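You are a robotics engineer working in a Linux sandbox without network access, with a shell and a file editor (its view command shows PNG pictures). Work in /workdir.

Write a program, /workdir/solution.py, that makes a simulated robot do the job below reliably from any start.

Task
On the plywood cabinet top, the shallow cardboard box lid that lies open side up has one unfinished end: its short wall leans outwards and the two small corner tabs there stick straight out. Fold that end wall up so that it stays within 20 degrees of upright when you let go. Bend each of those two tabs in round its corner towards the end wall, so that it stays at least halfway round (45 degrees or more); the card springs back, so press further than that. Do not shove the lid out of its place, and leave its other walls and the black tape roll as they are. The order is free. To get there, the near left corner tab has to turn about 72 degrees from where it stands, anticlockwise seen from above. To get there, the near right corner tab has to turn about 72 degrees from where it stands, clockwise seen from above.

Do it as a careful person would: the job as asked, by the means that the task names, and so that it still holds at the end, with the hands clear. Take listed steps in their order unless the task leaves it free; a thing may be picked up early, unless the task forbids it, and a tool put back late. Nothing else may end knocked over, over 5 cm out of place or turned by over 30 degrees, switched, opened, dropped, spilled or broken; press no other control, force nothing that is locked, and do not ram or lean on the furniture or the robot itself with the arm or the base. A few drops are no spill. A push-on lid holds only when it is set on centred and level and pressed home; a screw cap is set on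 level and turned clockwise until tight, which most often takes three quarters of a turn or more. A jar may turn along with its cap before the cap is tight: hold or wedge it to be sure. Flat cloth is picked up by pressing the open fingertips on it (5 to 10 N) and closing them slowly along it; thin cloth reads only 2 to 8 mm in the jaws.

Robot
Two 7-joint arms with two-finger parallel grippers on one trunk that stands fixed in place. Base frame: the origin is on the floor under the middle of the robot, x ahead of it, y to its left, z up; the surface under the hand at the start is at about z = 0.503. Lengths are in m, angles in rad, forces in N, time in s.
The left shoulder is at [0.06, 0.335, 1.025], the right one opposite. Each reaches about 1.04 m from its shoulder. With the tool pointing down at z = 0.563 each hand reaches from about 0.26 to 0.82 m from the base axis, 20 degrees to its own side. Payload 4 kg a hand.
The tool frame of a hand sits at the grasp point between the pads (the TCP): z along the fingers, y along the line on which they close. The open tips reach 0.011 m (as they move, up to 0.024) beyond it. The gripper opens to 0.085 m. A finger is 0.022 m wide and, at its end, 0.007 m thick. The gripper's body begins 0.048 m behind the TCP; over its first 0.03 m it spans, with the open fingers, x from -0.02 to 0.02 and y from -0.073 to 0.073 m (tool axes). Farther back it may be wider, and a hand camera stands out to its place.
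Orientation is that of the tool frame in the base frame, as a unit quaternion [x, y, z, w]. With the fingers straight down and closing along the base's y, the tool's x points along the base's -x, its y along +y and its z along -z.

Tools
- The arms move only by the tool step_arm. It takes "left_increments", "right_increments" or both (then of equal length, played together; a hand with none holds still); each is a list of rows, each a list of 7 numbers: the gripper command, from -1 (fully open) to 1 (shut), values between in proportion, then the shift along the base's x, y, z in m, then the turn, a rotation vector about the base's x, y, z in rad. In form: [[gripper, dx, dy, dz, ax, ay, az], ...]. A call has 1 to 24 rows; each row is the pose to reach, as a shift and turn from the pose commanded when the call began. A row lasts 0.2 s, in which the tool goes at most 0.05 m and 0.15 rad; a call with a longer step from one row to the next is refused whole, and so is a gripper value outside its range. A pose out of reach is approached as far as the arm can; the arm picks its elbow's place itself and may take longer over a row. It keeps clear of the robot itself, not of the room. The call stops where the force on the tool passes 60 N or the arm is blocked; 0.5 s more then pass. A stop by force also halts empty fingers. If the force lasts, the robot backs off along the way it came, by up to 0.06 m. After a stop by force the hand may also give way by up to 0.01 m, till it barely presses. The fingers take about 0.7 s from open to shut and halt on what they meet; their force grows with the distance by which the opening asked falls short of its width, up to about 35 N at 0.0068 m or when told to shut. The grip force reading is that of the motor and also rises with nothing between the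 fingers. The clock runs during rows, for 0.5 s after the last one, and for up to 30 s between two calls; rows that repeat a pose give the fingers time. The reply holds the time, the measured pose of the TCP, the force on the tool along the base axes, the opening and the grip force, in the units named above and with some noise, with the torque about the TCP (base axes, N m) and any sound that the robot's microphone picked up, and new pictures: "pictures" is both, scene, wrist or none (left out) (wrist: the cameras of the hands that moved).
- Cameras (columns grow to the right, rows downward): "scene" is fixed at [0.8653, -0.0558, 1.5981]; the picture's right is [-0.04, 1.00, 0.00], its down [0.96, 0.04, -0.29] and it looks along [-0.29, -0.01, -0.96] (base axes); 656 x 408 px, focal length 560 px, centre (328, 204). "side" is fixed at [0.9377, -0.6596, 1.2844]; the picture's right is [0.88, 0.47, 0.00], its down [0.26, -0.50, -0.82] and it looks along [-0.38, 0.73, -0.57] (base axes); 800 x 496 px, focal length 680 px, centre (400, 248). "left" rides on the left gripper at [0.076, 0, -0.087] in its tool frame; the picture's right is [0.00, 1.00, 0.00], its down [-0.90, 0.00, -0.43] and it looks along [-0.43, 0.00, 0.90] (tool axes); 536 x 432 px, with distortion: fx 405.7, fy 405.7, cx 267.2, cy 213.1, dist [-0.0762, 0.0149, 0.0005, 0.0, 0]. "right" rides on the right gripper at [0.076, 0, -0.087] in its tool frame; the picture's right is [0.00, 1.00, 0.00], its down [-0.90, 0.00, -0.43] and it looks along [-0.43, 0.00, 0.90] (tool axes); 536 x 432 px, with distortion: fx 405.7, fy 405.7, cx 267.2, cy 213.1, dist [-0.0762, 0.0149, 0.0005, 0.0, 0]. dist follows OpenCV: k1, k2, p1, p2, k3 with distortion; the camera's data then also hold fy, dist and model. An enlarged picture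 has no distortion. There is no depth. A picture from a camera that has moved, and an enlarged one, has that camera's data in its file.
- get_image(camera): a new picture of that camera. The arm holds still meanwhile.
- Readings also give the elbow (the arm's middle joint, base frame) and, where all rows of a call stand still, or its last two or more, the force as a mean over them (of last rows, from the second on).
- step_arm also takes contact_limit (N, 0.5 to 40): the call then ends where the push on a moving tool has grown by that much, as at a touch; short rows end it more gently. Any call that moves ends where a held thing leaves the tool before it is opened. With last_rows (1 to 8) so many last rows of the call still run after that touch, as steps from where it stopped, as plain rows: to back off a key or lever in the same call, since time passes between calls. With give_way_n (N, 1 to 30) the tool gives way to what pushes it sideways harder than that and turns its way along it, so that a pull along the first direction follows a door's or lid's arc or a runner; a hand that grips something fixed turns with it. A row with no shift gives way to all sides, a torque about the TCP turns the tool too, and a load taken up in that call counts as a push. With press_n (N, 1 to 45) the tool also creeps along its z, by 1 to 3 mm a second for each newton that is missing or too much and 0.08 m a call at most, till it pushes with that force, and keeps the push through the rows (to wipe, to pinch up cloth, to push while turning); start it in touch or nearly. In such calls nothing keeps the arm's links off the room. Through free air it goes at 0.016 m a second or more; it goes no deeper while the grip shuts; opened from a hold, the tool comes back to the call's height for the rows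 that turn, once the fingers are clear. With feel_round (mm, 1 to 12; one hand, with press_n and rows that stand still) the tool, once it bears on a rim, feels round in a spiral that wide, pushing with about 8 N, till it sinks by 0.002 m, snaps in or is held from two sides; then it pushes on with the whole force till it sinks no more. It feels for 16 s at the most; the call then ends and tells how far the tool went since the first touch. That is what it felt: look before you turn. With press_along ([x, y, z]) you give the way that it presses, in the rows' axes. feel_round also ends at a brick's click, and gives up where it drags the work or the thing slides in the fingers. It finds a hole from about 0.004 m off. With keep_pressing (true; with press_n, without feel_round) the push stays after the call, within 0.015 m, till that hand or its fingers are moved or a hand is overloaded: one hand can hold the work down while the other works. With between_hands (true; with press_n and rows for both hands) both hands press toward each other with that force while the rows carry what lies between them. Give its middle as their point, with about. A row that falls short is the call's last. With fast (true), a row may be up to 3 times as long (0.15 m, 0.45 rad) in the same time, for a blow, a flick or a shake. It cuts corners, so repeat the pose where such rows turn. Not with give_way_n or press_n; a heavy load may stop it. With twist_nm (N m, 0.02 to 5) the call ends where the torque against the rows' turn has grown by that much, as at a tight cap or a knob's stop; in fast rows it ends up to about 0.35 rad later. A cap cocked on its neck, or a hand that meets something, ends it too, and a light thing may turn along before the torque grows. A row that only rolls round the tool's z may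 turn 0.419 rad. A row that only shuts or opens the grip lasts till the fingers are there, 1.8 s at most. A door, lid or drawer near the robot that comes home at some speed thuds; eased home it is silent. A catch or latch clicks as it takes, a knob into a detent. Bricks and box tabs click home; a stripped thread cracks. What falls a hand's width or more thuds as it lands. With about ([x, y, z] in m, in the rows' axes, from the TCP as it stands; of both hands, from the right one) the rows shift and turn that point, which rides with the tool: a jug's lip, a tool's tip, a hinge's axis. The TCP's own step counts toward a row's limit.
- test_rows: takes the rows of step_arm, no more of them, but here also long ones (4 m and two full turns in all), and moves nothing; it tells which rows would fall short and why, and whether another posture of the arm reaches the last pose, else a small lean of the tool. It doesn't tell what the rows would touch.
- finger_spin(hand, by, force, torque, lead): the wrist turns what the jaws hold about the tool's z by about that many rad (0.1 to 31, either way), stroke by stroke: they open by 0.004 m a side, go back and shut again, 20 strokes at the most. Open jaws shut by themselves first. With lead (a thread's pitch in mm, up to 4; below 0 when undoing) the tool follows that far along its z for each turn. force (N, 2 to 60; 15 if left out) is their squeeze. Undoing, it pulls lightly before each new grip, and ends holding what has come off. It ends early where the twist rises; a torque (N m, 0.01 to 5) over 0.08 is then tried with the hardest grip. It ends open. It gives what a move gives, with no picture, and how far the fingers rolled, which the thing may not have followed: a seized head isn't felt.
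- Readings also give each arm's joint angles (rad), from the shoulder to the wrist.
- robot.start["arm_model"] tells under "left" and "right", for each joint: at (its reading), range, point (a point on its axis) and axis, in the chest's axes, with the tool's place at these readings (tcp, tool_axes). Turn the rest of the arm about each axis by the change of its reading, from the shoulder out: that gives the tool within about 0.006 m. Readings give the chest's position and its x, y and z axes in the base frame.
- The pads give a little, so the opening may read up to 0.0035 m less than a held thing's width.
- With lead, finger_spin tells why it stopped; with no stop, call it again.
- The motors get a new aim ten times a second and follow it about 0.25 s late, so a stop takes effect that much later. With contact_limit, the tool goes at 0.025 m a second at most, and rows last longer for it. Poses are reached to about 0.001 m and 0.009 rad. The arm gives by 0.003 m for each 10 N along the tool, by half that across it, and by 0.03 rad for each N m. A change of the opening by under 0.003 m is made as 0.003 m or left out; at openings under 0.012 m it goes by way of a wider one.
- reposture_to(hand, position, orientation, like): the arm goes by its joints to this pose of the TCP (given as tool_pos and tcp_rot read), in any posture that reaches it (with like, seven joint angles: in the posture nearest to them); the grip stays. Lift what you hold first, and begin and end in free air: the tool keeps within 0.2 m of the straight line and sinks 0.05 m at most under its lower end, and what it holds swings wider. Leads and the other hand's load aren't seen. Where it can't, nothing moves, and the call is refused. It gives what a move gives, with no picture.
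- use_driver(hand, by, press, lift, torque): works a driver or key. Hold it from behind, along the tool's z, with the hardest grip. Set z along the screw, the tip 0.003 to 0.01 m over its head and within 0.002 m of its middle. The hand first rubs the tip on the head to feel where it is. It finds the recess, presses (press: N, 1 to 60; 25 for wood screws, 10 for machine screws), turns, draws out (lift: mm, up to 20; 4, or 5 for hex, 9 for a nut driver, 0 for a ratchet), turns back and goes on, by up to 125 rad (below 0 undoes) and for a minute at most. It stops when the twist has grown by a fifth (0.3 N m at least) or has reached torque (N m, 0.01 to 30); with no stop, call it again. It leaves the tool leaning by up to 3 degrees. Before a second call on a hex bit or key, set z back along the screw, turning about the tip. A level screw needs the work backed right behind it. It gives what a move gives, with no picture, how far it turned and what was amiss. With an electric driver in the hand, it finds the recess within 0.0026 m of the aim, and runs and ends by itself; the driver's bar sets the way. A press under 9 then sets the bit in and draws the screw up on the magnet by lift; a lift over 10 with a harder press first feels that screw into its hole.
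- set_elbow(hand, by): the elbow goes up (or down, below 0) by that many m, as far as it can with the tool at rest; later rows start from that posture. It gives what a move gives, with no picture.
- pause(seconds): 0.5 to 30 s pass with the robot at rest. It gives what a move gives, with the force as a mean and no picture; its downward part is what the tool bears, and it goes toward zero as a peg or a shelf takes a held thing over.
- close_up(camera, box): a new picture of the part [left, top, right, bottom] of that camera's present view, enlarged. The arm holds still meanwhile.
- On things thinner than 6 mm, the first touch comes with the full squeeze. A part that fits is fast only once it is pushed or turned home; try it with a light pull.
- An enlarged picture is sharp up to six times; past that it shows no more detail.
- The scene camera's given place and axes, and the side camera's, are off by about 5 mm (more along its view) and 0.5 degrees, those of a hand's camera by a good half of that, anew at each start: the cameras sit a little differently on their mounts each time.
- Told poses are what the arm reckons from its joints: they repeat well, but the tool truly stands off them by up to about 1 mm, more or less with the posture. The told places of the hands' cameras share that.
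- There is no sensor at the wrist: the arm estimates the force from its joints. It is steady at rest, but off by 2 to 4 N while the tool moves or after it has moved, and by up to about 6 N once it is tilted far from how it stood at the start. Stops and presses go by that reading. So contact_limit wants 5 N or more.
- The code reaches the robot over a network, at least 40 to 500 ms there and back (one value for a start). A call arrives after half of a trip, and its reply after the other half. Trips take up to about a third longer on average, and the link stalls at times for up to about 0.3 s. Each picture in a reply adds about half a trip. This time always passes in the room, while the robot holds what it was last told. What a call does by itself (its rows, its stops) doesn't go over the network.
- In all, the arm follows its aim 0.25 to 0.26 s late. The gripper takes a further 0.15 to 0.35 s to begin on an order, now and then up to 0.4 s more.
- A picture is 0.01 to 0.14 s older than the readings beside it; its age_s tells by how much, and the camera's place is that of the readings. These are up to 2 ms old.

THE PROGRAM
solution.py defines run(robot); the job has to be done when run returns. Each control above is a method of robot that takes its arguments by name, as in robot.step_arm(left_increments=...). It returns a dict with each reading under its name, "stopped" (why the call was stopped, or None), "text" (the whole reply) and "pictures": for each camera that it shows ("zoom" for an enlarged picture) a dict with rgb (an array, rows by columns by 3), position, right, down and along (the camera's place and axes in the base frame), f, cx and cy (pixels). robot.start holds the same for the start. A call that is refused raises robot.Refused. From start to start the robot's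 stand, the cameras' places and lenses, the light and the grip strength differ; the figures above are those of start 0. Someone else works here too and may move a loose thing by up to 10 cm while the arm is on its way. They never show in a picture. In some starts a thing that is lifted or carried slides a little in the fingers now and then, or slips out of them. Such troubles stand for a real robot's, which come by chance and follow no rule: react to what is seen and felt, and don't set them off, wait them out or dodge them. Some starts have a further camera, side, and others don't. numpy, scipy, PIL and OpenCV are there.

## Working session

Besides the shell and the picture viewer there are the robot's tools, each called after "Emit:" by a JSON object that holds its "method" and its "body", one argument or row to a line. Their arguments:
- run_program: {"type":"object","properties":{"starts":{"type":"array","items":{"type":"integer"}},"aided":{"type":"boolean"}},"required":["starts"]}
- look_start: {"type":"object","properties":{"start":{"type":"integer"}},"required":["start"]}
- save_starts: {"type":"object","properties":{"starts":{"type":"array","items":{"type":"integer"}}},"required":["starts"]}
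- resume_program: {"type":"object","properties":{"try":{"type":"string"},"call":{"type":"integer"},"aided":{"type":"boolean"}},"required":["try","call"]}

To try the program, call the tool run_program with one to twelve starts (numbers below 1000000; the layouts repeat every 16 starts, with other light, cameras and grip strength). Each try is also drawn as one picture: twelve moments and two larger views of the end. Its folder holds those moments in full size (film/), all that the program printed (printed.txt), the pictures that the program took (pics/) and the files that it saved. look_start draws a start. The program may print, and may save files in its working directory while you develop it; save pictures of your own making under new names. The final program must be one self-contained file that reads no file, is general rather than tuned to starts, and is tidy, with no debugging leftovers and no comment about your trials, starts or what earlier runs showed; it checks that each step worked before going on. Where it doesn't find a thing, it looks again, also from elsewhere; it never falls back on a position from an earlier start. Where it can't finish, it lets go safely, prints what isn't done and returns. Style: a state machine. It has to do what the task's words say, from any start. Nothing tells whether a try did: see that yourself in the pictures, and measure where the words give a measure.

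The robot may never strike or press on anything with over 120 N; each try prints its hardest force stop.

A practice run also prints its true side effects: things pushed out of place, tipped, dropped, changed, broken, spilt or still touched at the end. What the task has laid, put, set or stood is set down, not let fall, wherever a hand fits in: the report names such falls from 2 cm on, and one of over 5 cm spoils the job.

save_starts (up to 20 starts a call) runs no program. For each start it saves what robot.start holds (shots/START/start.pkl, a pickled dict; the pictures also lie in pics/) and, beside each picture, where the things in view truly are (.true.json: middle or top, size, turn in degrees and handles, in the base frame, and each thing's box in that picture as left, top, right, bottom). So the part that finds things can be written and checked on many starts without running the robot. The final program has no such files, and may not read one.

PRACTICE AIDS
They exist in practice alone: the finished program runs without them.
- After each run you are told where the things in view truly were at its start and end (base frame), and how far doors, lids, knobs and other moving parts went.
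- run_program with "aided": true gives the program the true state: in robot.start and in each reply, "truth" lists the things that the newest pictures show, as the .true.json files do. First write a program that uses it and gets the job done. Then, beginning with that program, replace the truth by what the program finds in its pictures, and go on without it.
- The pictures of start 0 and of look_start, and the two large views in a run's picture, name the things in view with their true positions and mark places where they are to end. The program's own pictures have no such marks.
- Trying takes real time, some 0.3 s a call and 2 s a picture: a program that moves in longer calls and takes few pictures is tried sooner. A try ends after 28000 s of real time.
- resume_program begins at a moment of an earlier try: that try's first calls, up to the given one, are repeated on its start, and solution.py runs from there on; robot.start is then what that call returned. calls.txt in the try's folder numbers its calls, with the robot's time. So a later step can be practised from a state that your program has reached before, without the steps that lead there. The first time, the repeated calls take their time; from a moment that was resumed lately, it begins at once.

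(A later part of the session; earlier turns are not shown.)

Emit:
{"method": "run_program", "body": {
  "starts": [101,108,112,1234,56789,900003]
}}

```text
start 101: the program ran to its end; ended at 97 s after 30 calls; force stops 0; side effects: none; picture: runs/009_start101/film.png
truly, at the start (base frame, m): near end wall middle [0.737, -0.145, 0.735], turned to 42.1 degrees (shut 90.0, open 0.0); near left corner tab middle [0.744, -0.03, 0.739], turned to 3.0 degrees (shut 92.0, open 0.0); near right corner tab middle [0.725, -0.26, 0.739], turned to 3.0 degrees (shut 92.0, open 0.0); left side wall middle [0.581, 0.35, 0.732], turned to -8.5 degrees (shut 90.0, open 0.0); left side wall middle [0.58, 0.346, 0.724], turned to -0.0 degrees (shut 90.0, open 0.0); left side wall middle [0.582, 0.349, 0.726], turned to -0.0 degrees (shut 90.0, open 0.0); left side wall middle [0.577, 0.35, 0.722], turned to -0.0 degrees (shut 90.0, open 0.0); wooden turn catch middle [0.358, 0.092, 0.642], turned to -0.0 degrees (shut 0.0, open 90.0); far left corner tab middle [0.743, 0.345, 0.741], turned to -46.0 degrees (shut 92.0, open 0.0); near left corner tab middle [0.854, 0.107, 0.739], turned to 89.2 degrees (shut 92.0, open 0.0); far left corner tab middle [0.746, 0.338, 0.724], turned to -0.0 degrees (shut 92.0, open 0.0); far left corner tab middle [0.748, 0.344, 0.726], turned to -0.0 degrees (shut 92.0, open 0.0); near right corner tab middle [0.864, 0.112, 0.744], turned to 89.2 degrees (shut 92.0, open 0.0); vent fan rotor middle [0.661, -0.143, 0.666], turned to 0.0 degrees (shut 0.0, open 360.0); left side wall middle [0.866, 0.268, 0.739], turned to 82.4 degrees (shut 90.0, open 0.0); right side wall middle [0.873, 0.265, 0.742], turned to 89.5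 degrees (shut 90.0, open 0.0)
truly, at the end (base frame, m): near end wall middle [0.75, -0.146, 0.74], turned to 88.4 degrees (shut 90.0, open 0.0); near left corner tab middle [0.749, -0.041, 0.739], turned to 59.1 degrees (shut 92.0, open 0.0); near right corner tab middle [0.733, -0.25, 0.739], turned to 60.2 degrees (shut 92.0, open 0.0); left side wall middle [0.581, 0.35, 0.732], turned to -8.5 degrees (shut 90.0, open 0.0); left side wall middle [0.582, 0.349, 0.726], turned to -0.0 degrees (shut 90.0, open 0.0); left side wall middle [0.58, 0.346, 0.724], turned to -0.0 degrees (shut 90.0, open 0.0); near left corner tab middle [0.415, 0.361, 0.731], turned to 0.0 degrees (shut 92.0, open 0.0); near left corner tab middle [0.415, 0.358, 0.726], turned to -0.0 degrees (shut 92.0, open 0.0); far left corner tab middle [0.743, 0.345, 0.741], turned to -46.0 degrees (shut 92.0, open 0.0); far left corner tab middle [0.746, 0.338, 0.724], turned to -0.0 degrees (shut 92.0, open 0.0); vent fan rotor middle [0.661, -0.143, 0.666], turned to 0.0 degrees (shut 0.0, open 360.0); far left corner tab middle [0.748, 0.344, 0.726], turned to -0.0 degrees (shut 92.0, open 0.0); flat tray blank middle [0.587, 0.478, 0.729], turned 87.0 degrees; near end wall middle [0.418, 0.487, 0.732], turned to -8.5 degrees (shut 90.0, open 0.0); near end wall middle [0.418, 0.484, 0.726], turned to 0.0 degrees (shut 90.0, open 0.0)
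truly, parts that move: near end wall turns from 90 (shut) to 0 (open) degrees: 42.1 at the start, 42.1 to 88.4 on the way, 88.4 at the end; near left corner tab turns from 92 (shut) to 0 (open) degrees: 3 at the start, 3 to 3 on the way, 3 at the end; near right corner tab turns from 92 (shut) to 0 (open) degrees: 3 at the start, 3 to 3 on the way, 3 at the end; left side wall turns from 90 (shut) to 0 (open) degrees: -8.5 at the start, -8.5 to -8.5 on the way, -8.5 at the end; left side wall turns from 90 (shut) to 0 (open) degrees: -0 at the start, -0 to -0 on the way, -0 at the end; left side wall turns from 90 (shut) to 0 (open) degrees: -0 at the start, -0 to -0 on the way, -0 at the end; left side wall turns from 90 (shut) to 0 (open) degrees: -0 at the start, -0 to -0 on the way, -0 at the end; wooden turn catch turns from 0 (shut) to 90 (open) degrees: -0 at the start, -0 to -0 on the way, -0 at the end
Done: the end wall stands at 88 degrees.
Done: the left tab stands at 59 degrees.
Done: the right tab stands at 60 degrees.

start 108: the program ran to its end; ended at 98 s after 30 calls; force stops 0; side effects: none; picture: runs/009_start108/film.png
truly, at the start (base frame, m): near end wall middle [0.805, 0.036, 0.739], turned to 42.1 degrees (shut 90.0, open 0.0); near left corner tab middle [0.79, 0.151, 0.743], turned to 3.0 degrees (shut 92.0, open 0.0); near right corner tab middle [0.813, -0.079, 0.743], turned to 3.0 degrees (shut 92.0, open 0.0); wooden turn catch middle [0.389, 0.202, 0.646], turned to -0.0 degrees (shut 0.0, open 90.0); near left corner tab middle [0.397, 0.477, 0.736], turned to 0.0 degrees (shut 92.0, open 0.0); near left corner tab middle [0.398, 0.475, 0.731], turned to -0.0 degrees (shut 92.0, open 0.0); left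 side wall middle [0.562, 0.496, 0.736], turned to -8.5 degrees (shut 90.0, open 0.0); left side wall middle [0.562, 0.492, 0.729], turned to -0.0 degrees (shut 90.0, open 0.0); left side wall middle [0.564, 0.495, 0.731], turned to -0.0 degrees (shut 90.0, open 0.0); vent fan rotor middle [0.729, 0.024, 0.67], turned to 0.0 degrees (shut 0.0, open 360.0); potted seedling middle [0.687, -0.263, 0.602], turned -86.0 degrees; far left corner tab middle [0.723, 0.52, 0.745], turned to -46.0 degrees (shut 92.0, open 0.0)
truly, at the end (base frame, m): near end wall middle [0.817, 0.037, 0.744], turned to 88.4 degrees (shut 90.0, open 0.0); near left corner tab middle [0.798, 0.141, 0.744], turned to 60.0 degrees (shut 92.0, open 0.0); near right corner tab middle [0.819, -0.068, 0.744], turned to 59.9 degrees (shut 92.0, open 0.0); left side wall middle [0.562, 0.496, 0.736], turned to -8.5 degrees (shut 90.0, open 0.0); left side wall middle [0.562, 0.492, 0.729], turned to -0.0 degrees (shut 90.0, open 0.0); left side wall middle [0.564, 0.495, 0.731], turned to -0.0 degrees (shut 90.0, open 0.0); wooden turn catch middle [0.389, 0.202, 0.646], turned to -0.0 degrees (shut 0.0, open 90.0); near left corner tab middle [0.397, 0.477, 0.736], turned to 0.0 degrees (shut 92.0, open 0.0); near left corner tab middle [0.398, 0.475, 0.731], turned to -0.0 degrees (shut 92.0, open 0.0)
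truly, parts that move: near end wall turns from 90 (shut) to 0 (open) degrees: 42.1 at the start, 42.1 to 88.4 on the way, 88.4 at the end; near left corner tab turns from 92 (shut) to 0 (open) degrees: 3 at the start, 3 to 3 on the way, 3 at the end; near right corner tab turns from 92 (shut) to 0 (open) degrees: 3 at the start, 3 to 59.9 on the way, 59.9 at the end; wooden turn catch turns from 0 (shut) to 90 (open) degrees: -0 at the start, -0 to -0 on the way, -0 at the end; near left corner tab turns from 92 (shut) to 0 (open) degrees: 0 at the start, 0 to 0 on the way, 0 at the end; near left corner tab turns from 92 (shut) to 0 (open) degrees: -0 at the start, -0 to -0 on the way, -0 at the end; left side wall turns from 90 (shut) to 0 (open) degrees: -8.5 at the start, -8.5 to -8.5 on the way, -8.5 at the end; left side wall turns from 90 (shut) to 0 (open) degrees: -0 at the start, -0 to -0 on the way, -0 at the end
Done: the end wall stands at 89 degrees.
Done: the left tab stands at 60 degrees.
Done: the right tab stands at 60 degrees.

start 112: the program ran to its end; ended at 97 s after 30 calls; force stops 0; side effects: none; picture: runs/009_start112/film.png
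truly, at the start (base frame, m): near end wall middle [0.794, -0.129, 0.736], turned to 42.1 degrees (shut 90.0, open 0.0); near left corner tab middle [0.802, -0.014, 0.74], turned to 3.0 degrees (shut 92.0, open 0.0); near right corner tab middle [0.781, -0.244, 0.74], turned to 3.0 degrees (shut 92.0, open 0.0); wooden turn catch middle [0.417, 0.111, 0.643], turned to -0.0 degrees (shut 0.0, open 90.0); near left corner tab middle [0.476, 0.38, 0.732], turned to 0.0 degrees (shut 92.0, open 0.0); near left corner tab middle [0.477, 0.377, 0.727], turned to -0.0 degrees (shut 92.0, open 0.0); left side wall middle [0.642, 0.368, 0.732], turned to -8.5 degrees (shut 90.0, open 0.0); left side wall middle [0.641, 0.364, 0.725], turned to -0.0 degrees (shut 90.0, open 0.0); left side wall middle [0.643, 0.367, 0.727], turned to -0.0 degrees (shut 90.0, open 0.0); vent fan rotor middle [0.718, -0.127, 0.667], turned to 0.0 degrees (shut 0.0, open 360.0); near left corner tab middle [0.913, 0.122, 0.74], turned to 89.2 degrees (shut 92.0, open 0.0); far left corner tab middle [0.805, 0.361, 0.742], turned to -46.0 degrees (shut 92.0, open 0.0); far left corner tab middle [0.808, 0.354, 0.725], turned to -0.0 degrees (shut 92.0, open 0.0); far left corner tab middle [0.81, 0.36, 0.727], turned to -0.0 degrees (shut 92.0, open 0.0)
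truly, at the end (base frame, m): near end wall middle [0.807, -0.13, 0.741], turned to 88.4 degrees (shut 90.0, open 0.0); near left corner tab middle [0.808, -0.025, 0.74], turned to 60.0 degrees (shut 92.0, open 0.0); near right corner tab middle [0.789, -0.234, 0.74], turned to 59.6 degrees (shut 92.0, open 0.0); near left corner tab middle [0.476, 0.38, 0.732], turned to 0.0 degrees (shut 92.0, open 0.0); near left corner tab middle [0.477, 0.377, 0.727], turned to -0.0 degrees (shut 92.0, open 0.0); left side wall middle [0.642, 0.368, 0.732], turned to -8.5 degrees (shut 90.0, open 0.0); left side wall middle [0.643, 0.367, 0.727], turned to -0.0 degrees (shut 90.0, open 0.0); left side wall middle [0.641, 0.364, 0.725], turned to -0.0 degrees (shut 90.0, open 0.0); vent fan rotor middle [0.718, -0.127, 0.667], turned to 0.0 degrees (shut 0.0, open 360.0); wooden turn catch middle [0.417, 0.111, 0.643], turned to -0.0 degrees (shut 0.0, open 90.0); far left corner tab middle [0.805, 0.361, 0.742], turned to -46.0 degrees (shut 92.0, open 0.0); near end wall middle [0.481, 0.506, 0.732], turned to -8.5 degrees (shut 90.0, open 0.0); near end wall middle [0.481, 0.504, 0.727], turned to 0.0 degrees (shut 90.0, open 0.0); flat tray blank middle [0.65, 0.495, 0.73], turned 86.0 degrees; far left corner tab middle [0.808, 0.354, 0.725], turned to -0.0 degrees (shut 92.0, open 0.0); far left corner tab middle [0.81, 0.36, 0.727], turned to -0.0 degrees (shut 92.0, open 0.0)
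truly, parts that move: near end wall turns from 90 (shut) to 0 (open) degrees: 42.1 at the start, 42.1 to 89.4 on the way, 88.4 at the end; near left corner tab turns from 92 (shut) to 0 (open) degrees: 3 at the start, 3 to 74.1 on the way, 60 at the end; near right corner tab turns from 92 (shut) to 0 (open) degrees: 3 at the start, 3 to 59.6 on the way, 59.6 at the end; wooden turn catch turns from 0 (shut) to 90 (open) degrees: -0 at the start, -0 to -0 on the way, -0 at the end; near left corner tab turns from 92 (shut) to 0 (open) degrees: 0 at the start, 0 to 0 on the way, 0 at the end; near left corner tab turns from 92 (shut) to 0 (open) degrees: -0 at the start, -0 to -0 on the way, -0 at the end; left side wall turns from 90 (shut) to 0 (open) degrees: -8.5 at the start, -8.5 to -8.5 on the way, -8.5 at the end; left side wall turns from 90 (shut) to 0 (open) degrees: -0 at the start, -0 to -0 on the way, -0 at the end
Done: the end wall stands at 89 degrees.
Done: the left tab stands at 60 degrees.
Done: the right tab stands at 60 degrees.

start 1234: the program ran to its end; ended at 105 s after 30 calls; force stops 0; side effects: none; picture: runs/009_start1234/film.png
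truly, at the start (base frame, m): near end wall middle [0.754, -0.122, 0.743], turned to 42.1 degrees (shut 90.0, open 0.0); near left corner tab middle [0.754, -0.007, 0.746], turned to 3.0 degrees (shut 92.0, open 0.0); near right corner tab middle [0.749, -0.238, 0.746], turned to 3.0 degrees (shut 92.0, open 0.0); left side wall middle [0.57, 0.364, 0.739], turned to -8.5 degrees (shut 90.0, open 0.0); left side wall middle [0.57, 0.36, 0.732], turned to -0.0 degrees (shut 90.0, open 0.0); left side wall middle [0.572, 0.363, 0.734], turned to -0.0 degrees (shut 90.0, open 0.0); left side wall middle [0.567, 0.363, 0.73], turned to -0.0 degrees (shut 90.0, open 0.0); near left corner tab middle [0.404, 0.365, 0.739], turned to 0.0 degrees (shut 92.0, open 0.0); near left corner tab middle [0.405, 0.363, 0.734], turned to -0.0 degrees (shut 92.0, open 0.0); wooden turn catch middle [0.362, 0.093, 0.649], turned to -0.0 degrees (shut 0.0, open 90.0); far left corner tab middle [0.733, 0.368, 0.748], turned to -46.0 degrees (shut 92.0, open 0.0); far left corner tab middle [0.736, 0.36, 0.732], turned to -0.0 degrees (shut 92.0, open 0.0); far left corner tab middle [0.738, 0.367, 0.734], turned to -0.0 degrees (shut 92.0, open 0.0); vent fan rotor middle [0.678, -0.125, 0.673], turned to 0.0 degrees (shut 0.0, open 360.0); near left corner tab middle [0.856, 0.136, 0.747], turned to 89.2 degrees (shut 92.0, open 0.0); near right corner tab middle [0.867, 0.141, 0.751], turned to 89.2 degrees (shut 92.0, open 0.0)
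truly, at the end (base frame, m): near end wall middle [0.767, -0.123, 0.747], turned to 88.4 degrees (shut 90.0, open 0.0); near left corner tab middle [0.761, -0.018, 0.747], turned to 59.7 degrees (shut 92.0, open 0.0); near right corner tab middle [0.756, -0.227, 0.747], turned to 60.1 degrees (shut 92.0, open 0.0); left side wall middle [0.57, 0.364, 0.739], turned to -8.5 degrees (shut 90.0, open 0.0); left side wall middle [0.572, 0.363, 0.734], turned to -0.0 degrees (shut 90.0, open 0.0); left side wall middle [0.57, 0.36, 0.732], turned to -0.0 degrees (shut 90.0, open 0.0); near left corner tab middle [0.404, 0.365, 0.739], turned to 0.0 degrees (shut 92.0, open 0.0); near left corner tab middle [0.405, 0.363, 0.734], turned to -0.0 degrees (shut 92.0, open 0.0); far left corner tab middle [0.733, 0.368, 0.748], turned to -46.0 degrees (shut 92.0, open 0.0); far left corner tab middle [0.736, 0.36, 0.732], turned to -0.0 degrees (shut 92.0, open 0.0); far left corner tab middle [0.738, 0.367, 0.734], turned to -0.0 degrees (shut 92.0, open 0.0); vent fan rotor middle [0.678, -0.125, 0.673], turned to 0.0 degrees (shut 0.0, open 360.0); flat tray blank middle [0.57, 0.491, 0.736], turned 90.0 degrees; near end wall middle [0.401, 0.491, 0.739], turned to -8.5 degrees (shut 90.0, open 0.0); near end wall middle [0.4, 0.489, 0.734], turned to 0.0 degrees (shut 90.0, open 0.0); near left corner tab middle [0.856, 0.136, 0.747], turned to 89.2 degrees (shut 92.0, open 0.0)
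truly, parts that move: near end wall turns from 90 (shut) to 0 (open) degrees: 42.1 at the start, 42.1 to 42.1 on the way, 42.1 at the end; near left corner tab turns from 92 (shut) to 0 (open) degrees: 3 at the start, 3 to 3 on the way, 3 at the end; near right corner tab turns from 92 (shut) to 0 (open) degrees: 3 at the start, 3 to 3 on the way, 3 at the end; left side wall turns from 90 (shut) to 0 (open) degrees: -8.5 at the start, -8.5 to -8.5 on the way, -8.5 at the end; left side wall turns from 90 (shut) to 0 (open) degrees: -0 at the start, -0 to -0 on the way, -0 at the end; left side wall turns from 90 (shut) to 0 (open) degrees: -0 at the start, -0 to -0 on the way, -0 at the end; left side wall turns from 90 (shut) to 0 (open) degrees: -0 at the start, -0 to -0 on the way, -0 at the end; near left corner tab turns from 92 (shut) to 0 (open) degrees: 0 at the start, 0 to 0 on the way, 0 at the end
Done: the end wall stands at 89 degrees.
Done: the left tab stands at 60 degrees.
Done: the right tab stands at 60 degrees.

start 56789: the program ran to its end; ended at 103 s after 30 calls; force stops 0; side effects: none; picture: runs/009_start56789/film.png
truly, at the start (base frame, m): near end wall middle [0.737, -0.146, 0.743], turned to 42.1 degrees (shut 90.0, open 0.0); near left corner tab middle [0.744, -0.03, 0.747], turned to 3.0 degrees (shut 92.0, open 0.0); near right corner tab middle [0.725, -0.26, 0.747], turned to 3.0 degrees (shut 92.0, open 0.0); wooden turn catch middle [0.358, 0.092, 0.65], turned to -0.0 degrees (shut 0.0, open 90.0); vent fan rotor middle [0.661, -0.144, 0.674], turned to 0.0 degrees (shut 0.0, open 360.0); near left corner tab middle [0.416, 0.358, 0.735], turned to -0.0 degrees (shut 92.0, open 0.0); near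 left corner tab middle [0.415, 0.361, 0.74], turned to 0.0 degrees (shut 92.0, open 0.0); left side wall middle [0.581, 0.35, 0.74], turned to -8.5 degrees (shut 90.0, open 0.0); left side wall middle [0.58, 0.346, 0.733], turned to -0.0 degrees (shut 90.0, open 0.0); left side wall middle [0.582, 0.349, 0.735], turned to -0.0 degrees (shut 90.0, open 0.0); potted seedling middle [0.568, -0.419, 0.606], turned -96.0 degrees; right side wall middle [0.898, -0.275, 0.748], turned to 82.4 degrees (shut 90.0, open 0.0); duct tape middle [0.877, -0.156, 0.756], turned -97.0 degrees; near left corner tab middle [0.854, 0.107, 0.748], turned to 89.2 degrees (shut 92.0, open 0.0); upturned empty lid middle [0.908, -0.159, 0.731], turned -95.0 degrees; potted periwinkle middle [0.645, -0.522, 0.627], turned -96.0 degrees
truly, at the end (base frame, m): near end wall middle [0.75, -0.147, 0.748], turned to 88.3 degrees (shut 90.0, open 0.0); near left corner tab middle [0.75, -0.041, 0.748], turned to 60.0 degrees (shut 92.0, open 0.0); near right corner tab middle [0.733, -0.25, 0.748], turned to 59.5 degrees (shut 92.0, open 0.0); left side wall middle [0.581, 0.35, 0.74], turned to -8.5 degrees (shut 90.0, open 0.0); left side wall middle [0.582, 0.349, 0.735], turned to -0.0 degrees (shut 90.0, open 0.0); left side wall middle [0.58, 0.346, 0.733], turned to -0.0 degrees (shut 90.0, open 0.0); near left corner tab middle [0.415, 0.361, 0.74], turned to 0.0 degrees (shut 92.0, open 0.0); near left corner tab middle [0.416, 0.358, 0.735], turned to -0.0 degrees (shut 92.0, open 0.0); far left corner tab middle [0.743, 0.345, 0.749], turned to -46.0 degrees (shut 92.0, open 0.0); vent fan rotor middle [0.661, -0.144, 0.674], turned to 0.0 degrees (shut 0.0, open 360.0); far left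 corner tab middle [0.746, 0.338, 0.733], turned to -0.0 degrees (shut 92.0, open 0.0); far left corner tab middle [0.748, 0.344, 0.735], turned to -0.0 degrees (shut 92.0, open 0.0); flat tray blank middle [0.588, 0.478, 0.737], turned 87.0 degrees; near end wall middle [0.418, 0.487, 0.74], turned to -8.5 degrees (shut 90.0, open 0.0); near end wall middle [0.418, 0.484, 0.735], turned to 0.0 degrees (shut 90.0, open 0.0); near left corner tab middle [0.854, 0.107, 0.748], turned to 89.2 degrees (shut 92.0, open 0.0)
truly, parts that move: near end wall turns from 90 (shut) to 0 (open) degrees: 42.1 at the start, 42.1 to 42.1 on the way, 42.1 at the end; near left corner tab turns from 92 (shut) to 0 (open) degrees: 3 at the start, 3 to 3 on the way, 3 at the end; near right corner tab turns from 92 (shut) to 0 (open) degrees: 3 at the start, 3 to 59.5 on the way, 59.5 at the end; wooden turn catch turns from 0 (shut) to 90 (open) degrees: -0 at the start, -0 to -0 on the way, -0 at the end; vent fan rotor turns from 0 (shut) to 360 (open) degrees: 0 at the start, 0 to 0 on the way, 0 at the end; near left corner tab turns from 92 (shut) to 0 (open) degrees: -0 at the start, -0 to -0 on the way, -0 at the end; near left corner tab turns from 92 (shut) to 0 (open) degrees: 0 at the start, 0 to 0 on the way, 0 at the end; left side wall turns from 90 (shut) to 0 (open) degrees: -8.5 at the start, -8.5 to -8.5 on the way, -8.5 at the end
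Done: the end wall stands at 89 degrees.
Done: the left tab stands at 60 degrees.
Done: the right tab stands at 60 degrees.

start 900003: the program ran to its end; ended at 98 s after 30 calls; force stops 0; side effects: none; picture: runs/009_start900003/film.png
truly, at the start (base frame, m): near end wall middle [0.796, -0.01, 0.73], turned to 42.1 degrees (shut 90.0, open 0.0); near left corner tab middle [0.786, 0.105, 0.734], turned to 3.0 degrees (shut 92.0, open 0.0); near right corner tab middle [0.8, -0.126, 0.734], turned to 3.0 degrees (shut 92.0, open 0.0); near left corner tab middle [0.407, 0.447, 0.726], turned to 0.0 degrees (shut 92.0, open 0.0); near left corner tab middle [0.408, 0.444, 0.721], turned to -0.0 degrees (shut 92.0, open 0.0); near left corner tab middle [0.406, 0.445, 0.719], turned to -0.0 degrees (shut 92.0, open 0.0); left side wall middle [0.573, 0.459, 0.726], turned to -8.5 degrees (shut 90.0, open 0.0); near left corner tab middle [0.403, 0.448, 0.717], turned to 0.0 degrees (shut 92.0, open 0.0); left side wall middle [0.572, 0.455, 0.719], turned to -0.0 degrees (shut 90.0, open 0.0); left side wall middle [0.574, 0.458, 0.721], turned to -0.0 degrees (shut 90.0, open 0.0); left side wall middle [0.569, 0.458, 0.717], turned to -0.0 degrees (shut 90.0, open 0.0); wooden turn catch middle [0.387, 0.172, 0.636], turned to -0.0 degrees (shut 0.0, open 90.0); vent fan rotor middle [0.72, -0.019, 0.66], turned to 0.0 degrees (shut 0.0, open 360.0); potted seedling middle [0.666, -0.304, 0.592], turned -88.0 degrees; far left corner tab middle [0.734, 0.476, 0.735], turned to -46.0 degrees (shut 92.0, open 0.0); far left corner tab middle [0.738, 0.47, 0.719], turned to -0.0 degrees (shut 92.0, open 0.0)
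truly, at the end (base frame, m): near end wall middle [0.808, -0.009, 0.734], turned to 88.4 degrees (shut 90.0, open 0.0); near left corner tab middle [0.794, 0.095, 0.734], turned to 59.8 degrees (shut 92.0, open 0.0); near right corner tab middle [0.806, -0.114, 0.734], turned to 60.2 degrees (shut 92.0, open 0.0); left side wall middle [0.573, 0.459, 0.726], turned to -8.5 degrees (shut 90.0, open 0.0); left side wall middle [0.572, 0.455, 0.719], turned to -0.0 degrees (shut 90.0, open 0.0); left side wall middle [0.574, 0.458, 0.721], turned to -0.0 degrees (shut 90.0, open 0.0); near left corner tab middle [0.407, 0.447, 0.726], turned to 0.0 degrees (shut 92.0, open 0.0); near left corner tab middle [0.408, 0.444, 0.721], turned to -0.0 degrees (shut 92.0, open 0.0); wooden turn catch middle [0.387, 0.172, 0.636], turned to -0.0 degrees (shut 0.0, open 90.0)
truly, parts that move: near end wall turns from 90 (shut) to 0 (open) degrees: 42.1 at the start, 42.1 to 88.4 on the way, 88.4 at the end; near left corner tab turns from 92 (shut) to 0 (open) degrees: 3 at the start, 3 to 3 on the way, 3 at the end; near right corner tab turns from 92 (shut) to 0 (open) degrees: 3 at the start, 3 to 60.2 on the way, 60.2 at the end; near left corner tab turns from 92 (shut) to 0 (open) degrees: 0 at the start, 0 to 0 on the way, 0 at the end; near left corner tab turns from 92 (shut) to 0 (open) degrees: -0 at the start, -0 to -0 on the way, -0 at the end; near left corner tab turns from 92 (shut) to 0 (open) degrees: -0 at the start, -0 to -0 on the way, -0 at the end; left side wall turns from 90 (shut) to 0 (open) degrees: -8.5 at the start, -8.5 to -8.5 on the way, -8.5 at the end; near left corner tab turns from 92 (shut) to 0 (open) degrees: 0 at the start, 0 to 0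 on the way, 0 at the end
Done: the end wall stands at 89 degrees.
Done: the left tab stands at 60 degrees.
Done: the right tab stands at 61 degrees.
```

```bash
cd /workdir && ls && ls dev runs && wc -l dev/vision.py dev/motion.py dev/spy.py
```

```text
dev
pics
runs
shots
solution.py
start0
dev:
data.py
e1.py
e2.py
e3.py
e4.py
e5.py
geo.py
hand.png
hand.py
lib.py
motion.py
mounts.pkl
pads.py
scenes.png
shape.py
sheet.py
sides.png
spy.py
summ.py
t.png
t1.py
t10.py
t11.py
t12.py
t13.py
t14.py
t2.png
t2.py
t3.py
t4.py
t5.py
t6.py
t7.py
t8.py
t9.py
tile.py
u.py
vision.py

runs:
002_start0
003_start0
004_start0
004_start12
004_start5
004_start8
005_start1
005_start10
005_start11
005_start12
005_start15
005_start3
005_start8
005_start9
006_start0
006_start13
006_start14
006_start2
006_start4
006_start5
006_start6
006_start7
007_start2
007_start7
008_start11
008_start12
008_start14
008_start3
009_start101
009_start108
009_start112
009_start1234
009_start56789
009_start900003
  394 dev/vision.py
  229 dev/motion.py
   33 dev/spy.py
  656 total
```

```bash
cd /workdir && cat dev/vision.py
```

```text
"""Fold up the end wall of a cardboard lid and bend its two corner tabs in.

The hand cameras are calibrated on their own finger pads, a model of the lid is
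fitted to the cut edges in their pictures, and the shut fingertips do the folding.
The lid is measured again after every stroke.

Lid frame: origin in the middle of the end wall's crease, u into the lid, v to the
left, w up. The wall's angle is 0 when flat and 90 degrees when upright; a tab's is
0 when it sticks straight out and 90 degrees when it lies against the end wall.
"""
from collections import Counter, namedtuple
from enum import Enum

import cv2
import numpy as np
from scipy.spatial.transform import Rotation

DEG = np.pi / 180
SIDES = {"left": 1, "right": -1}

# The lid (m).
LENGTH, HALF_WIDTH, HEIGHT, CARD = 0.319, 0.114, 0.0343, 0.0026
NOTCH_RADIUS = 0.012
SIDE_LEAN = 7.6 * DEG
TAB_HINGE = -0.0024
TAB_TOP = [(0.002, 0.033), (0.010, 0.031), (0.0207, 0.0235), (0.0275, 0.0156)]

# The fingers, in the tool frame (m). The nose is the upper front edge of the shut pair.
NOSE = (0.011, 0, 0.024)
FINGER_THICKNESS = 0.007
PAD_HALF = 0.011
PAD_START, PAD_END = -0.0265, 0.011
PAD_FACE, PAD_STRIP = -0.0003, (0.0011, 0.0062)

# Seeing.
CELL = 0.005
VIEW_SLACK = 0.0005
CALIBRATED, SEEN, GLIMPSED = 0.55, 0.45, 0.3
TABS = tuple(SIDES)
FLAPS = ("wall", *TABS)
SIDE_WALLS = ("left wall", "right wall")
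NOTCHES = ("left notch", "right notch")
MOUNT_SPREAD = [0.005] * 3 + [0.15 * DEG] * 3
LID_SPREAD = [0.005] * 3 + [2 * DEG] + [5 * DEG] * 3

# Stances: the left hand's nose (the right one's is mirrored), toe-in and tilt from upright.
ROLL_PLACE = (0.55, 0.24, 0.98)
SURVEY_STANCE = ((0.66, 0.13, 1.09), 20 * DEG, 48 * DEG)
SURVEY_SHIFTS = [(0, 0, 0), (0, -0.15, 0), (0, 0.15, 0), (-0.12, 0, 0)]
OBLIQUE_STANCE = ((-0.095, 0.157, 0.11), 35 * DEG, 60 * DEG)
CLOSE_STANCE = ((-0.056, 0.097, 0.062), 20 * DEG, 35 * DEG)
ASIDE_STANCE = ((-0.056, 0.185, 0.076), 20 * DEG, 35 * DEG)
PUSH_ATTITUDE = (15 * DEG, 35 * DEG)

# Folding: what the task asks, the margin kept for the card's creep, and how far to press.
WALL_TOLERANCE, TAB_LEAST, MARGIN = 20 * DEG, 45 * DEG, 8 * DEG
WALL_PRESS, TAB_PRESS, PRESS_FURTHER = 97 * DEG, 80 * DEG, 6 * DEG
RUN_UP, HOVER = 0.018, 0.042
FAST, SLOW, CREEP = 0.04, 0.005, 0.0015


# ---------------------------------------------------------------- pictures

class View:
    """A hand camera's picture, reduced to its brightness slopes and its well-lit parts."""

    def __init__(self, reply, hand, mount):
        self.camera = camera = reply["pictures"][hand]
        self.axes = np.array([camera["right"], camera["down"], camera["along"]])
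        self.place = np.array(camera["position"])
        self.mount = mount
        self.drift = np.zeros(3)
        self.fingers_open = reply[hand + "_gripper_width"] > 0.04
        self.grey = cv2.GaussianBlur(np.log(np.float32(camera["rgb"]).mean(axis=2) + 12), (0, 0), 0.9)
        self.slope = np.dstack(np.gradient(self.grey)[::-1])
        usual = np.median(self.grey[:len(self.grey) // 2])
        self.lit = np.clip((self.grey - usual + 0.4) / 0.25, 0, 1)

    def project(self, points):
        """Pixels of base-frame points, and whether they show clear of the fingers."""
        local = (points + self.drift - self.place) @ self.axes.T - self.mount[:3]
        local = local @ Rotation.from_rotvec(self.mount[3:]).as_matrix()
        x, y = (local[..., i] / np.maximum(local[..., 2], 0.01) for i in (0, 1))
        camera = self.camera
        k1, k2, p1, p2, k3 = camera.get("dist", np.zeros(5))
        r2 = x * x + y * y
        radial = 1 + r2 * (k1 + r2 * (k2 + r2 * k3))
        column = camera["cx"] + camera["f"] * (x * radial + 2 * p1 * x * y + p2 * (r2 + 2 * x * x))
        row = camera["cy"] + camera.get("fy", camera["f"]) * (
            y * radial + 2 * p2 * x * y + p1 * (r2 + 2 * y * y))
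        rows, columns = self.slope.shape[:2]
        inside = (column > 3) & (column < columns - 4) & (row > 3) & (row < rows - 4)
        hidden = (np.abs(x) > 0.28) & (y > 0.12) if self.fingers_open else y > 0.07
        return np.stack([column, row], axis=-1), inside & ~hidden

    def trace(self, points, along, brighter):
        """Edge points as pixels, their normals towards the brighter side, and which show."""
        pixels, shown = self.project(np.array([points, points + 1e-4 * along, points + 1e-4 * brighter]))
        normals = (pixels[1] - pixels[0])[:, ::-1] * [1, -1]
        normals *= np.sign(np.sum(normals * (pixels[2] - pixels[0]), axis=1, keepdims=True))
        return pixels[0], unit(normals), shown[0]

    def slopes_on(self, grid):
        """Brightness slopes, capped at length 1, of the picture laid onto a grid of points."""
        pixels, shown = self.project(grid)
        slopes = np.dstack(np.gradient(cv2.GaussianBlur(sample(self.grey, pixels), (0, 0), 0.7)))
        return slopes * shown[..., None] / (np.linalg.norm(slopes, axis=2, keepdims=True) + 0.06)

    def find_edges(self, pixels, normals, reach):
        """Offset to the best rising edge within reach of each pixel, and its strength (0 to 1)."""
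        offsets = np.arange(-reach - 0.25, reach + 0.3, 0.25)
        across = pixels[:, None] + offsets[:, None] * normals[:, None]
        rise = np.sum(sample(self.slope, across) * normals[:, None], axis=2)
        rise = cv2.GaussianBlur(rise, (9, 1), 2, borderType=cv2.BORDER_REPLICATE)
        middle = rise[:, 1:-1]
        peaks = (middle >= rise[:, :-2]) & (middle >= rise[:, 2:]) & (middle > 0.008)
        strength = np.tanh(middle / 0.03) * peaks
        best = np.argmax(strength * np.exp(-(offsets[1:-1] / reach) ** 2), axis=1)
        return offsets[1:-1][best], strength[np.arange(len(best)), best]


def sample(picture, pixels):
    return cv2.remap(picture, np.float32(np.clip(pixels, -1, 1e4)), None, cv2.INTER_LINEAR,
                     borderMode=cv2.BORDER_REPLICATE)


def unit(vectors):
    return vectors / np.maximum(np.linalg.norm(vectors, axis=-1, keepdims=True), 1e-12)


def align(edges, views, guess, spread, reaches, slack=0.0):
    """Pull a model's edges onto the pictures' by robust Gauss-Newton steps.

    edges(view, state) draws the model, and spread is how far each value may be from
    the guess. The first three values are a position, on which the views may disagree
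    by about slack; each view keeps its own share of that as its drift.
    """
    guess, spread = np.asarray(guess, float), np.asarray(spread, float)
    size = len(guess)
    change = np.zeros(size + 3 * len(views))

    def apply():
        for view, drift in zip(views, change[size:].reshape(-1, 3)):
            view.drift = drift * slack
        return guess + change[:size] * spread

    for reach in reaches:
        state = apply()
        slopes, misses, weights = [], [], []
        for index, view in enumerate(views):
            pixels, normals, shown = edges(view, state)
            offsets, strength = view.find_edges(pixels, normals, reach)
            slope = np.zeros((len(pixels), len(change)))
            for column, nudge in enumerate(np.diag(spread)):
                slope[:, column] = np.sum((edges(view, state + 1e-3 * nudge)[0] - pixels) * normals, axis=1) / 1e-3
            slope[:, size + 3 * index:][:, :3] = slope[:, :3] * slack / spread[:3]
            slopes.append(slope)
            misses.append(offsets)
            weights.append(strength * shown)
        slopes, misses, weights = map(np.concatenate, (slopes, misses, weights))
        step = np.zeros(len(change))
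        for _ in range(5):
            trust = weights / (1 + ((misses - slopes @ step) / (0.5 * reach)) ** 2) ** 2
            step = np.linalg.solve((slopes.T * trust) @ slopes + np.eye(len(change)),
                                   (slopes.T * trust) @ misses - change)
        change += step
    return apply()


# ---------------------------------------------------------------- camera mounts

def pad_points(opening):
    """Edges of the open finger pads in the tool frame: points, directions, brighter sides."""
    inner, outer = PAD_STRIP
    straight = PAD_END - 0.005
    lines = [((PAD_HALF, inner, PAD_START), (PAD_HALF, inner, straight), (0, 1, 0), 14),
             ((PAD_HALF, outer, PAD_START), (PAD_HALF, outer, straight - 0.007), (0, -1, 0), 12),
             ((PAD_HALF, inner, PAD_START), (PAD_HALF, outer, PAD_START), (0, 0, 1), 4),
             ((PAD_HALF - 0.0015, 0, PAD_END - 0.0012), (PAD_HALF - 0.0015, outer, PAD_END - 0.0012), (0, 0, 1), 6),
             ((0.006, PAD_FACE, PAD_END), (-0.006, PAD_FACE, PAD_END), (0, 0, 1), 8),
             ((-PAD_HALF, PAD_FACE, PAD_START), (-PAD_HALF, PAD_FACE, straight), (-1, 0, 0), 12)]
    samples = []
    for start, end, brighter, count in lines:
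        along = np.subtract(end, start)
        for share in np.linspace(0.15, 0.85, count):
            edge = np.array([start + share * along + (0, opening / 2, 0), unit(along), brighter])
            samples += [edge, edge * (1, -1, 1)]
    return np.swapaxes(samples, 0, 1)


def calibrate(reply, hand):
    """How well a camera sees its open pads, and how it sits off its told place (shift, turn)."""
    view = View(reply, hand, np.zeros(6))
    tool = Rotation.from_quat(reply[hand + "_tcp_rot"])
    points, along, brighter = map(tool.apply, pad_points(reply[hand + "_gripper_width"]))
    points += reply[hand + "_tool_pos"]

    def edges(view, mount):
        view.mount = mount
        return *view.trace(points, along, brighter)[:2], np.ones(len(points), bool)

    def score(mount, reach):
        return view.find_edges(*edges(view, mount)[:2], reach)[1].mean()

    shifts = np.mgrid[-3:4, -3:4, -3:4].reshape(3, -1).T * (0.002, 0.002, 0.003)
    guesses = sorted(np.pad(shifts, ((0, 0), (0, 3))), key=lambda mount: -score(mount, 4))
    fits = [align(edges, [view], guess, MOUNT_SPREAD, (6, 4, 3, 2, 2)) for guess in guesses[:8]]
    best = max(fits, key=lambda mount: score(mount, 1))
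    return score(best, 1.5), best


# ---------------------------------------------------------------- the lid

class Lid(namedtuple("Lid", "x y z yaw wall left right")):
    """The lid's pose, and the angles of its end wall and of its two tabs."""

    def axes(self):
        cos, sin = np.cos(self.yaw), np.sin(self.yaw)
        return np.array([[cos, sin, 0], [-sin, cos, 0], [0, 0, 1]])

    def place(self, points):
        """Lid-frame points in the base frame."""
        return self[:3] + np.asarray(points) @ self.axes()

    def slid(self, way):
        """The same lid, moved along its length."""
        return Lid(*self.place([way, 0, 0]), *self[3:])

    def distance(self, other):
        """How far the near corners lie from those of another pose."""
        corners = [(0, HALF_WIDTH, 0), (0, -HALF_WIDTH, 0)]
        return np.linalg.norm(self.place(corners) - other.place(corners), axis=1).max()


def outline(corners, spacing):
    """Points along a clockwise outline in a panel's plane, and the direction at each."""
    points, directions = [], []
    for start, end in zip(np.array(corners), np.array(corners[1:])):
        count = max(1, round(np.linalg.norm(end - start) / spacing))
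        points += [start + (end - start) * (i + 0.5) / count for i in range(count)]
        directions += [unit(end - start)] * count
    return np.array(points), np.array(directions)


SIDE_RIM = outline([(0, HEIGHT), (LENGTH, HEIGHT)], 0.004)
END_RIM = outline([(0.012 - HALF_WIDTH, HEIGHT), (HALF_WIDTH - 0.012, HEIGHT)], 0.004)
NOTCH_RIM = outline([(LENGTH / 2 - NOTCH_RADIUS * np.cos(turn), HEIGHT - NOTCH_RADIUS * np.sin(turn))
                     for turn in np.linspace(0.1, np.pi - 0.1, 31)], 0.001)
TAB_RIM = outline(TAB_TOP, 0.001)


def tab_frame(side, angle):
    """Foot of a tab's hinge and the tab's axes (to its free end, up, outwards) in the lid frame."""
    up = np.array([0, side * np.sin(SIDE_LEAN), np.cos(SIDE_LEAN)])
    out = np.array([0, side * np.cos(SIDE_LEAN), -np.sin(SIDE_LEAN)])
    ahead = np.array([-1, 0, 0])
    cos, sin = np.cos(angle), np.sin(angle)
    return np.array([TAB_HINGE, side * HALF_WIDTH, 0]), np.array([cos * ahead - sin * out, up, cos * out + sin * ahead])


def panel(lid, name):
    """A piece of card: its rim, and its origin and axes (along, up, outwards) in the lid frame."""
    if name == "wall":
        cos, sin = np.cos(lid.wall), np.sin(lid.wall)
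        return END_RIM, np.zeros(3), np.array([[0, 1, 0], [-cos, 0, sin], [-sin, 0, -cos]])
    if name == "far wall":
        return END_RIM, np.array([LENGTH, 0, 0]), np.array([[0, 1, 0], [0, 0, 1], [1, 0, 0]])
    if name in SIDES:
        return TAB_RIM, *tab_frame(SIDES[name], getattr(lid, name))
    foot, axes = tab_frame(SIDES[name.split()[0]], 0)
    return NOTCH_RIM if name in NOTCHES else SIDE_RIM, foot * (0, 1, 1), axes * [[-1], [1], [1]]


def lid_edges(*names):
    """The edge model of the named panels.

    The card's cut edge is brighter than its faces. That shows along the face that
    looks at the camera, and also where the lid's floor or a shadow lies beyond the edge.
    """
    def edges(view, state):
        lid = Lid(*state)
        samples = []
        for name in names:
            (spots, directions), origin, axes = panel(lid, name)
            axes = axes @ lid.axes()
            middle = lid.place(origin) + spots @ axes[:2]
            along, off_card = directions @ axes[:2], (directions[:, ::-1] * [-1, 1]) @ axes[:2]
            sight = unit(view.place - middle)
            cut_shows = np.sum(sight * off_card, axis=1) > 0
            for face in (-1, 1):
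                normal = face * axes[2]
                face_shows = sight @ normal > 0.06
                darker_beyond = name == "wall" or (name in SIDE_WALLS and face < 0)
                usable = face_shows | (cut_shows & darker_beyond)
                brighter = np.where(face_shows[:, None], off_card, -normal)
                samples.append((middle + normal * CARD / 2, along, brighter, usable))
        points, along, brighter, usable = map(np.concatenate, zip(*samples))
        pixels, normals, shown = view.trace(points, along, brighter)
        return pixels, normals, shown & usable
    return edges


def fit(views, lid, names, reaches):
    """The lid, with the named panels pulled onto the edges in the pictures."""
    return Lid(*align(lid_edges(*names), views, lid, LID_SPREAD, reaches, VIEW_SLACK))


def support(views, lid, *names, reach=2):
    """The share of the named panels' rims that shows as a bright edge; shadows' edges are dark."""
    found = []
    for view in views:
        pixels, normals, shown = lid_edges(*names)(view, lid)
        offsets, strength = view.find_edges(pixels, normals, reach)
        lit = sample(view.lit, [pixels + (offsets[:, None] + 1.5) * normals])[0]
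        found += list((strength * lit)[shown])
    return sum(found) / (len(found) + 10)


def best_angle(views, lid, flap):
    """The best support that the pictures give the end wall or a tab, and the angle that has it."""
    angles = np.arange(15, 121, 3) * DEG if flap == "wall" else np.arange(-16, 97, 4) * DEG
    return max((support(views, lid._replace(**{flap: angle}), flap, reach=3), angle) for angle in angles)


def measure(views, lid):
    """The lid near a known pose, with the angles of its flaps found afresh; None if it isn't there."""
    lid = fit(views, lid, SIDE_WALLS, (20, 12, 8, 5, 3))
    options = []
    for slid in map(lid.slid, np.arange(-0.024, 0.025, 0.003)):
        scores, angles = zip(*(best_angle(views, slid, flap) for flap in FLAPS))
        options.append((sum(scores), Lid(*slid[:4], *angles)))
    lid = fit(views, max(options)[1], FLAPS + SIDE_WALLS, (5, 4, 3, 2, 2))
    return lid if all(support(views, lid, name) > SEEN for name in FLAPS + SIDE_WALLS) else None


def lies_still(views, lid):
    """Whether the end wall, the side walls and the tabs still show where they were measured."""
    return all(support(views, lid, *names, reach=5) > GLIMPSED for names in (["wall"], SIDE_WALLS, TABS))


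def rim_pattern(lid):
    """The lid's rim from above as a picture of outward directions, centred on its middle."""
    size = int(0.75 * LENGTH / CELL)
    pattern = np.zeros((2 * size + 1, 2 * size + 1, 2), np.float32)
    for name in ("wall", "far wall", *SIDE_WALLS):
        (spots, _), origin, axes = panel(lid, name)
        points = (origin + spots @ axes[:2] - (LENGTH / 2, 0, 0)) @ lid.axes()
        rows, columns = np.rint(points[:, :2] / CELL).astype(int).T + size
        pattern[rows, columns] = unit((axes[2] @ lid.axes())[:2])
    return pattern


def level_grid(height):
    """A level grid of points over all that lies ahead within the arms' reach."""
    grid = np.dstack(np.mgrid[0.4:1.35:CELL, -0.6:0.6:CELL, 0:1][..., 0])
    return grid + (0, 0, height)


def top_height(views):
    """The level on which two pictures agree best: the cabinet top, or a box on it."""
    def agreement(height):
        first, second = (view.slopes_on(level_grid(height)) for view in views)
        return np.sum(first * second) / np.sqrt(np.count_nonzero(first * second) + 1000)
    return max(np.arange(0.5, 0.9, 0.004), key=agreement)


def likely_lids(views, wall):
    """The best match of the lid's rim on each level near the cabinet top."""
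    shapes = [Lid(0, 0, 0, yaw, wall, 0, 0) for yaw in np.arange(-36, 37, 2) * DEG]
    patterns = [rim_pattern(shape) for shape in shapes]
    size = len(patterns[0]) // 2
    for height in top_height(views) + np.arange(-0.005, HEIGHT + 0.02, 0.005):
        grid = level_grid(height)
        field = np.float32(sum(view.slopes_on(grid) for view in views))
        matches = []
        for shape, pattern in zip(shapes, patterns):
            _, score, _, (column, row) = cv2.minMaxLoc(cv2.matchTemplate(field, pattern, cv2.TM_CCORR))
            crease = grid[row + size, column + size] - shape.place([LENGTH / 2, 0, HEIGHT])
            matches.append((score, Lid(*crease, *shape[3:])))
        yield max(matches)[1]


def find_lid(views, wall):
    """The lid's pose from two pictures that show it whole, or None. Its thumb notches confirm it."""
    fits = []
    for lid in likely_lids(views, wall):
        lid = fit(views, lid, SIDE_WALLS, (14, 8, 5, 3))
        lid = max(map(lid.slid, np.arange(-0.06, 0.06, 0.002)), key=lambda slid: support(views, slid, *NOTCHES))
        lid = fit(views, lid, SIDE_WALLS + NOTCHES, (4, 3, 2))
        scores = [support(views, lid, name) for name in NOTCHES]
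        scores += [support([view], lid, name) for view in views for name in SIDE_WALLS]
        fits.append((min(scores), lid))
    score, lid = max(fits)
    return lid if score > GLIMPSED else None
```

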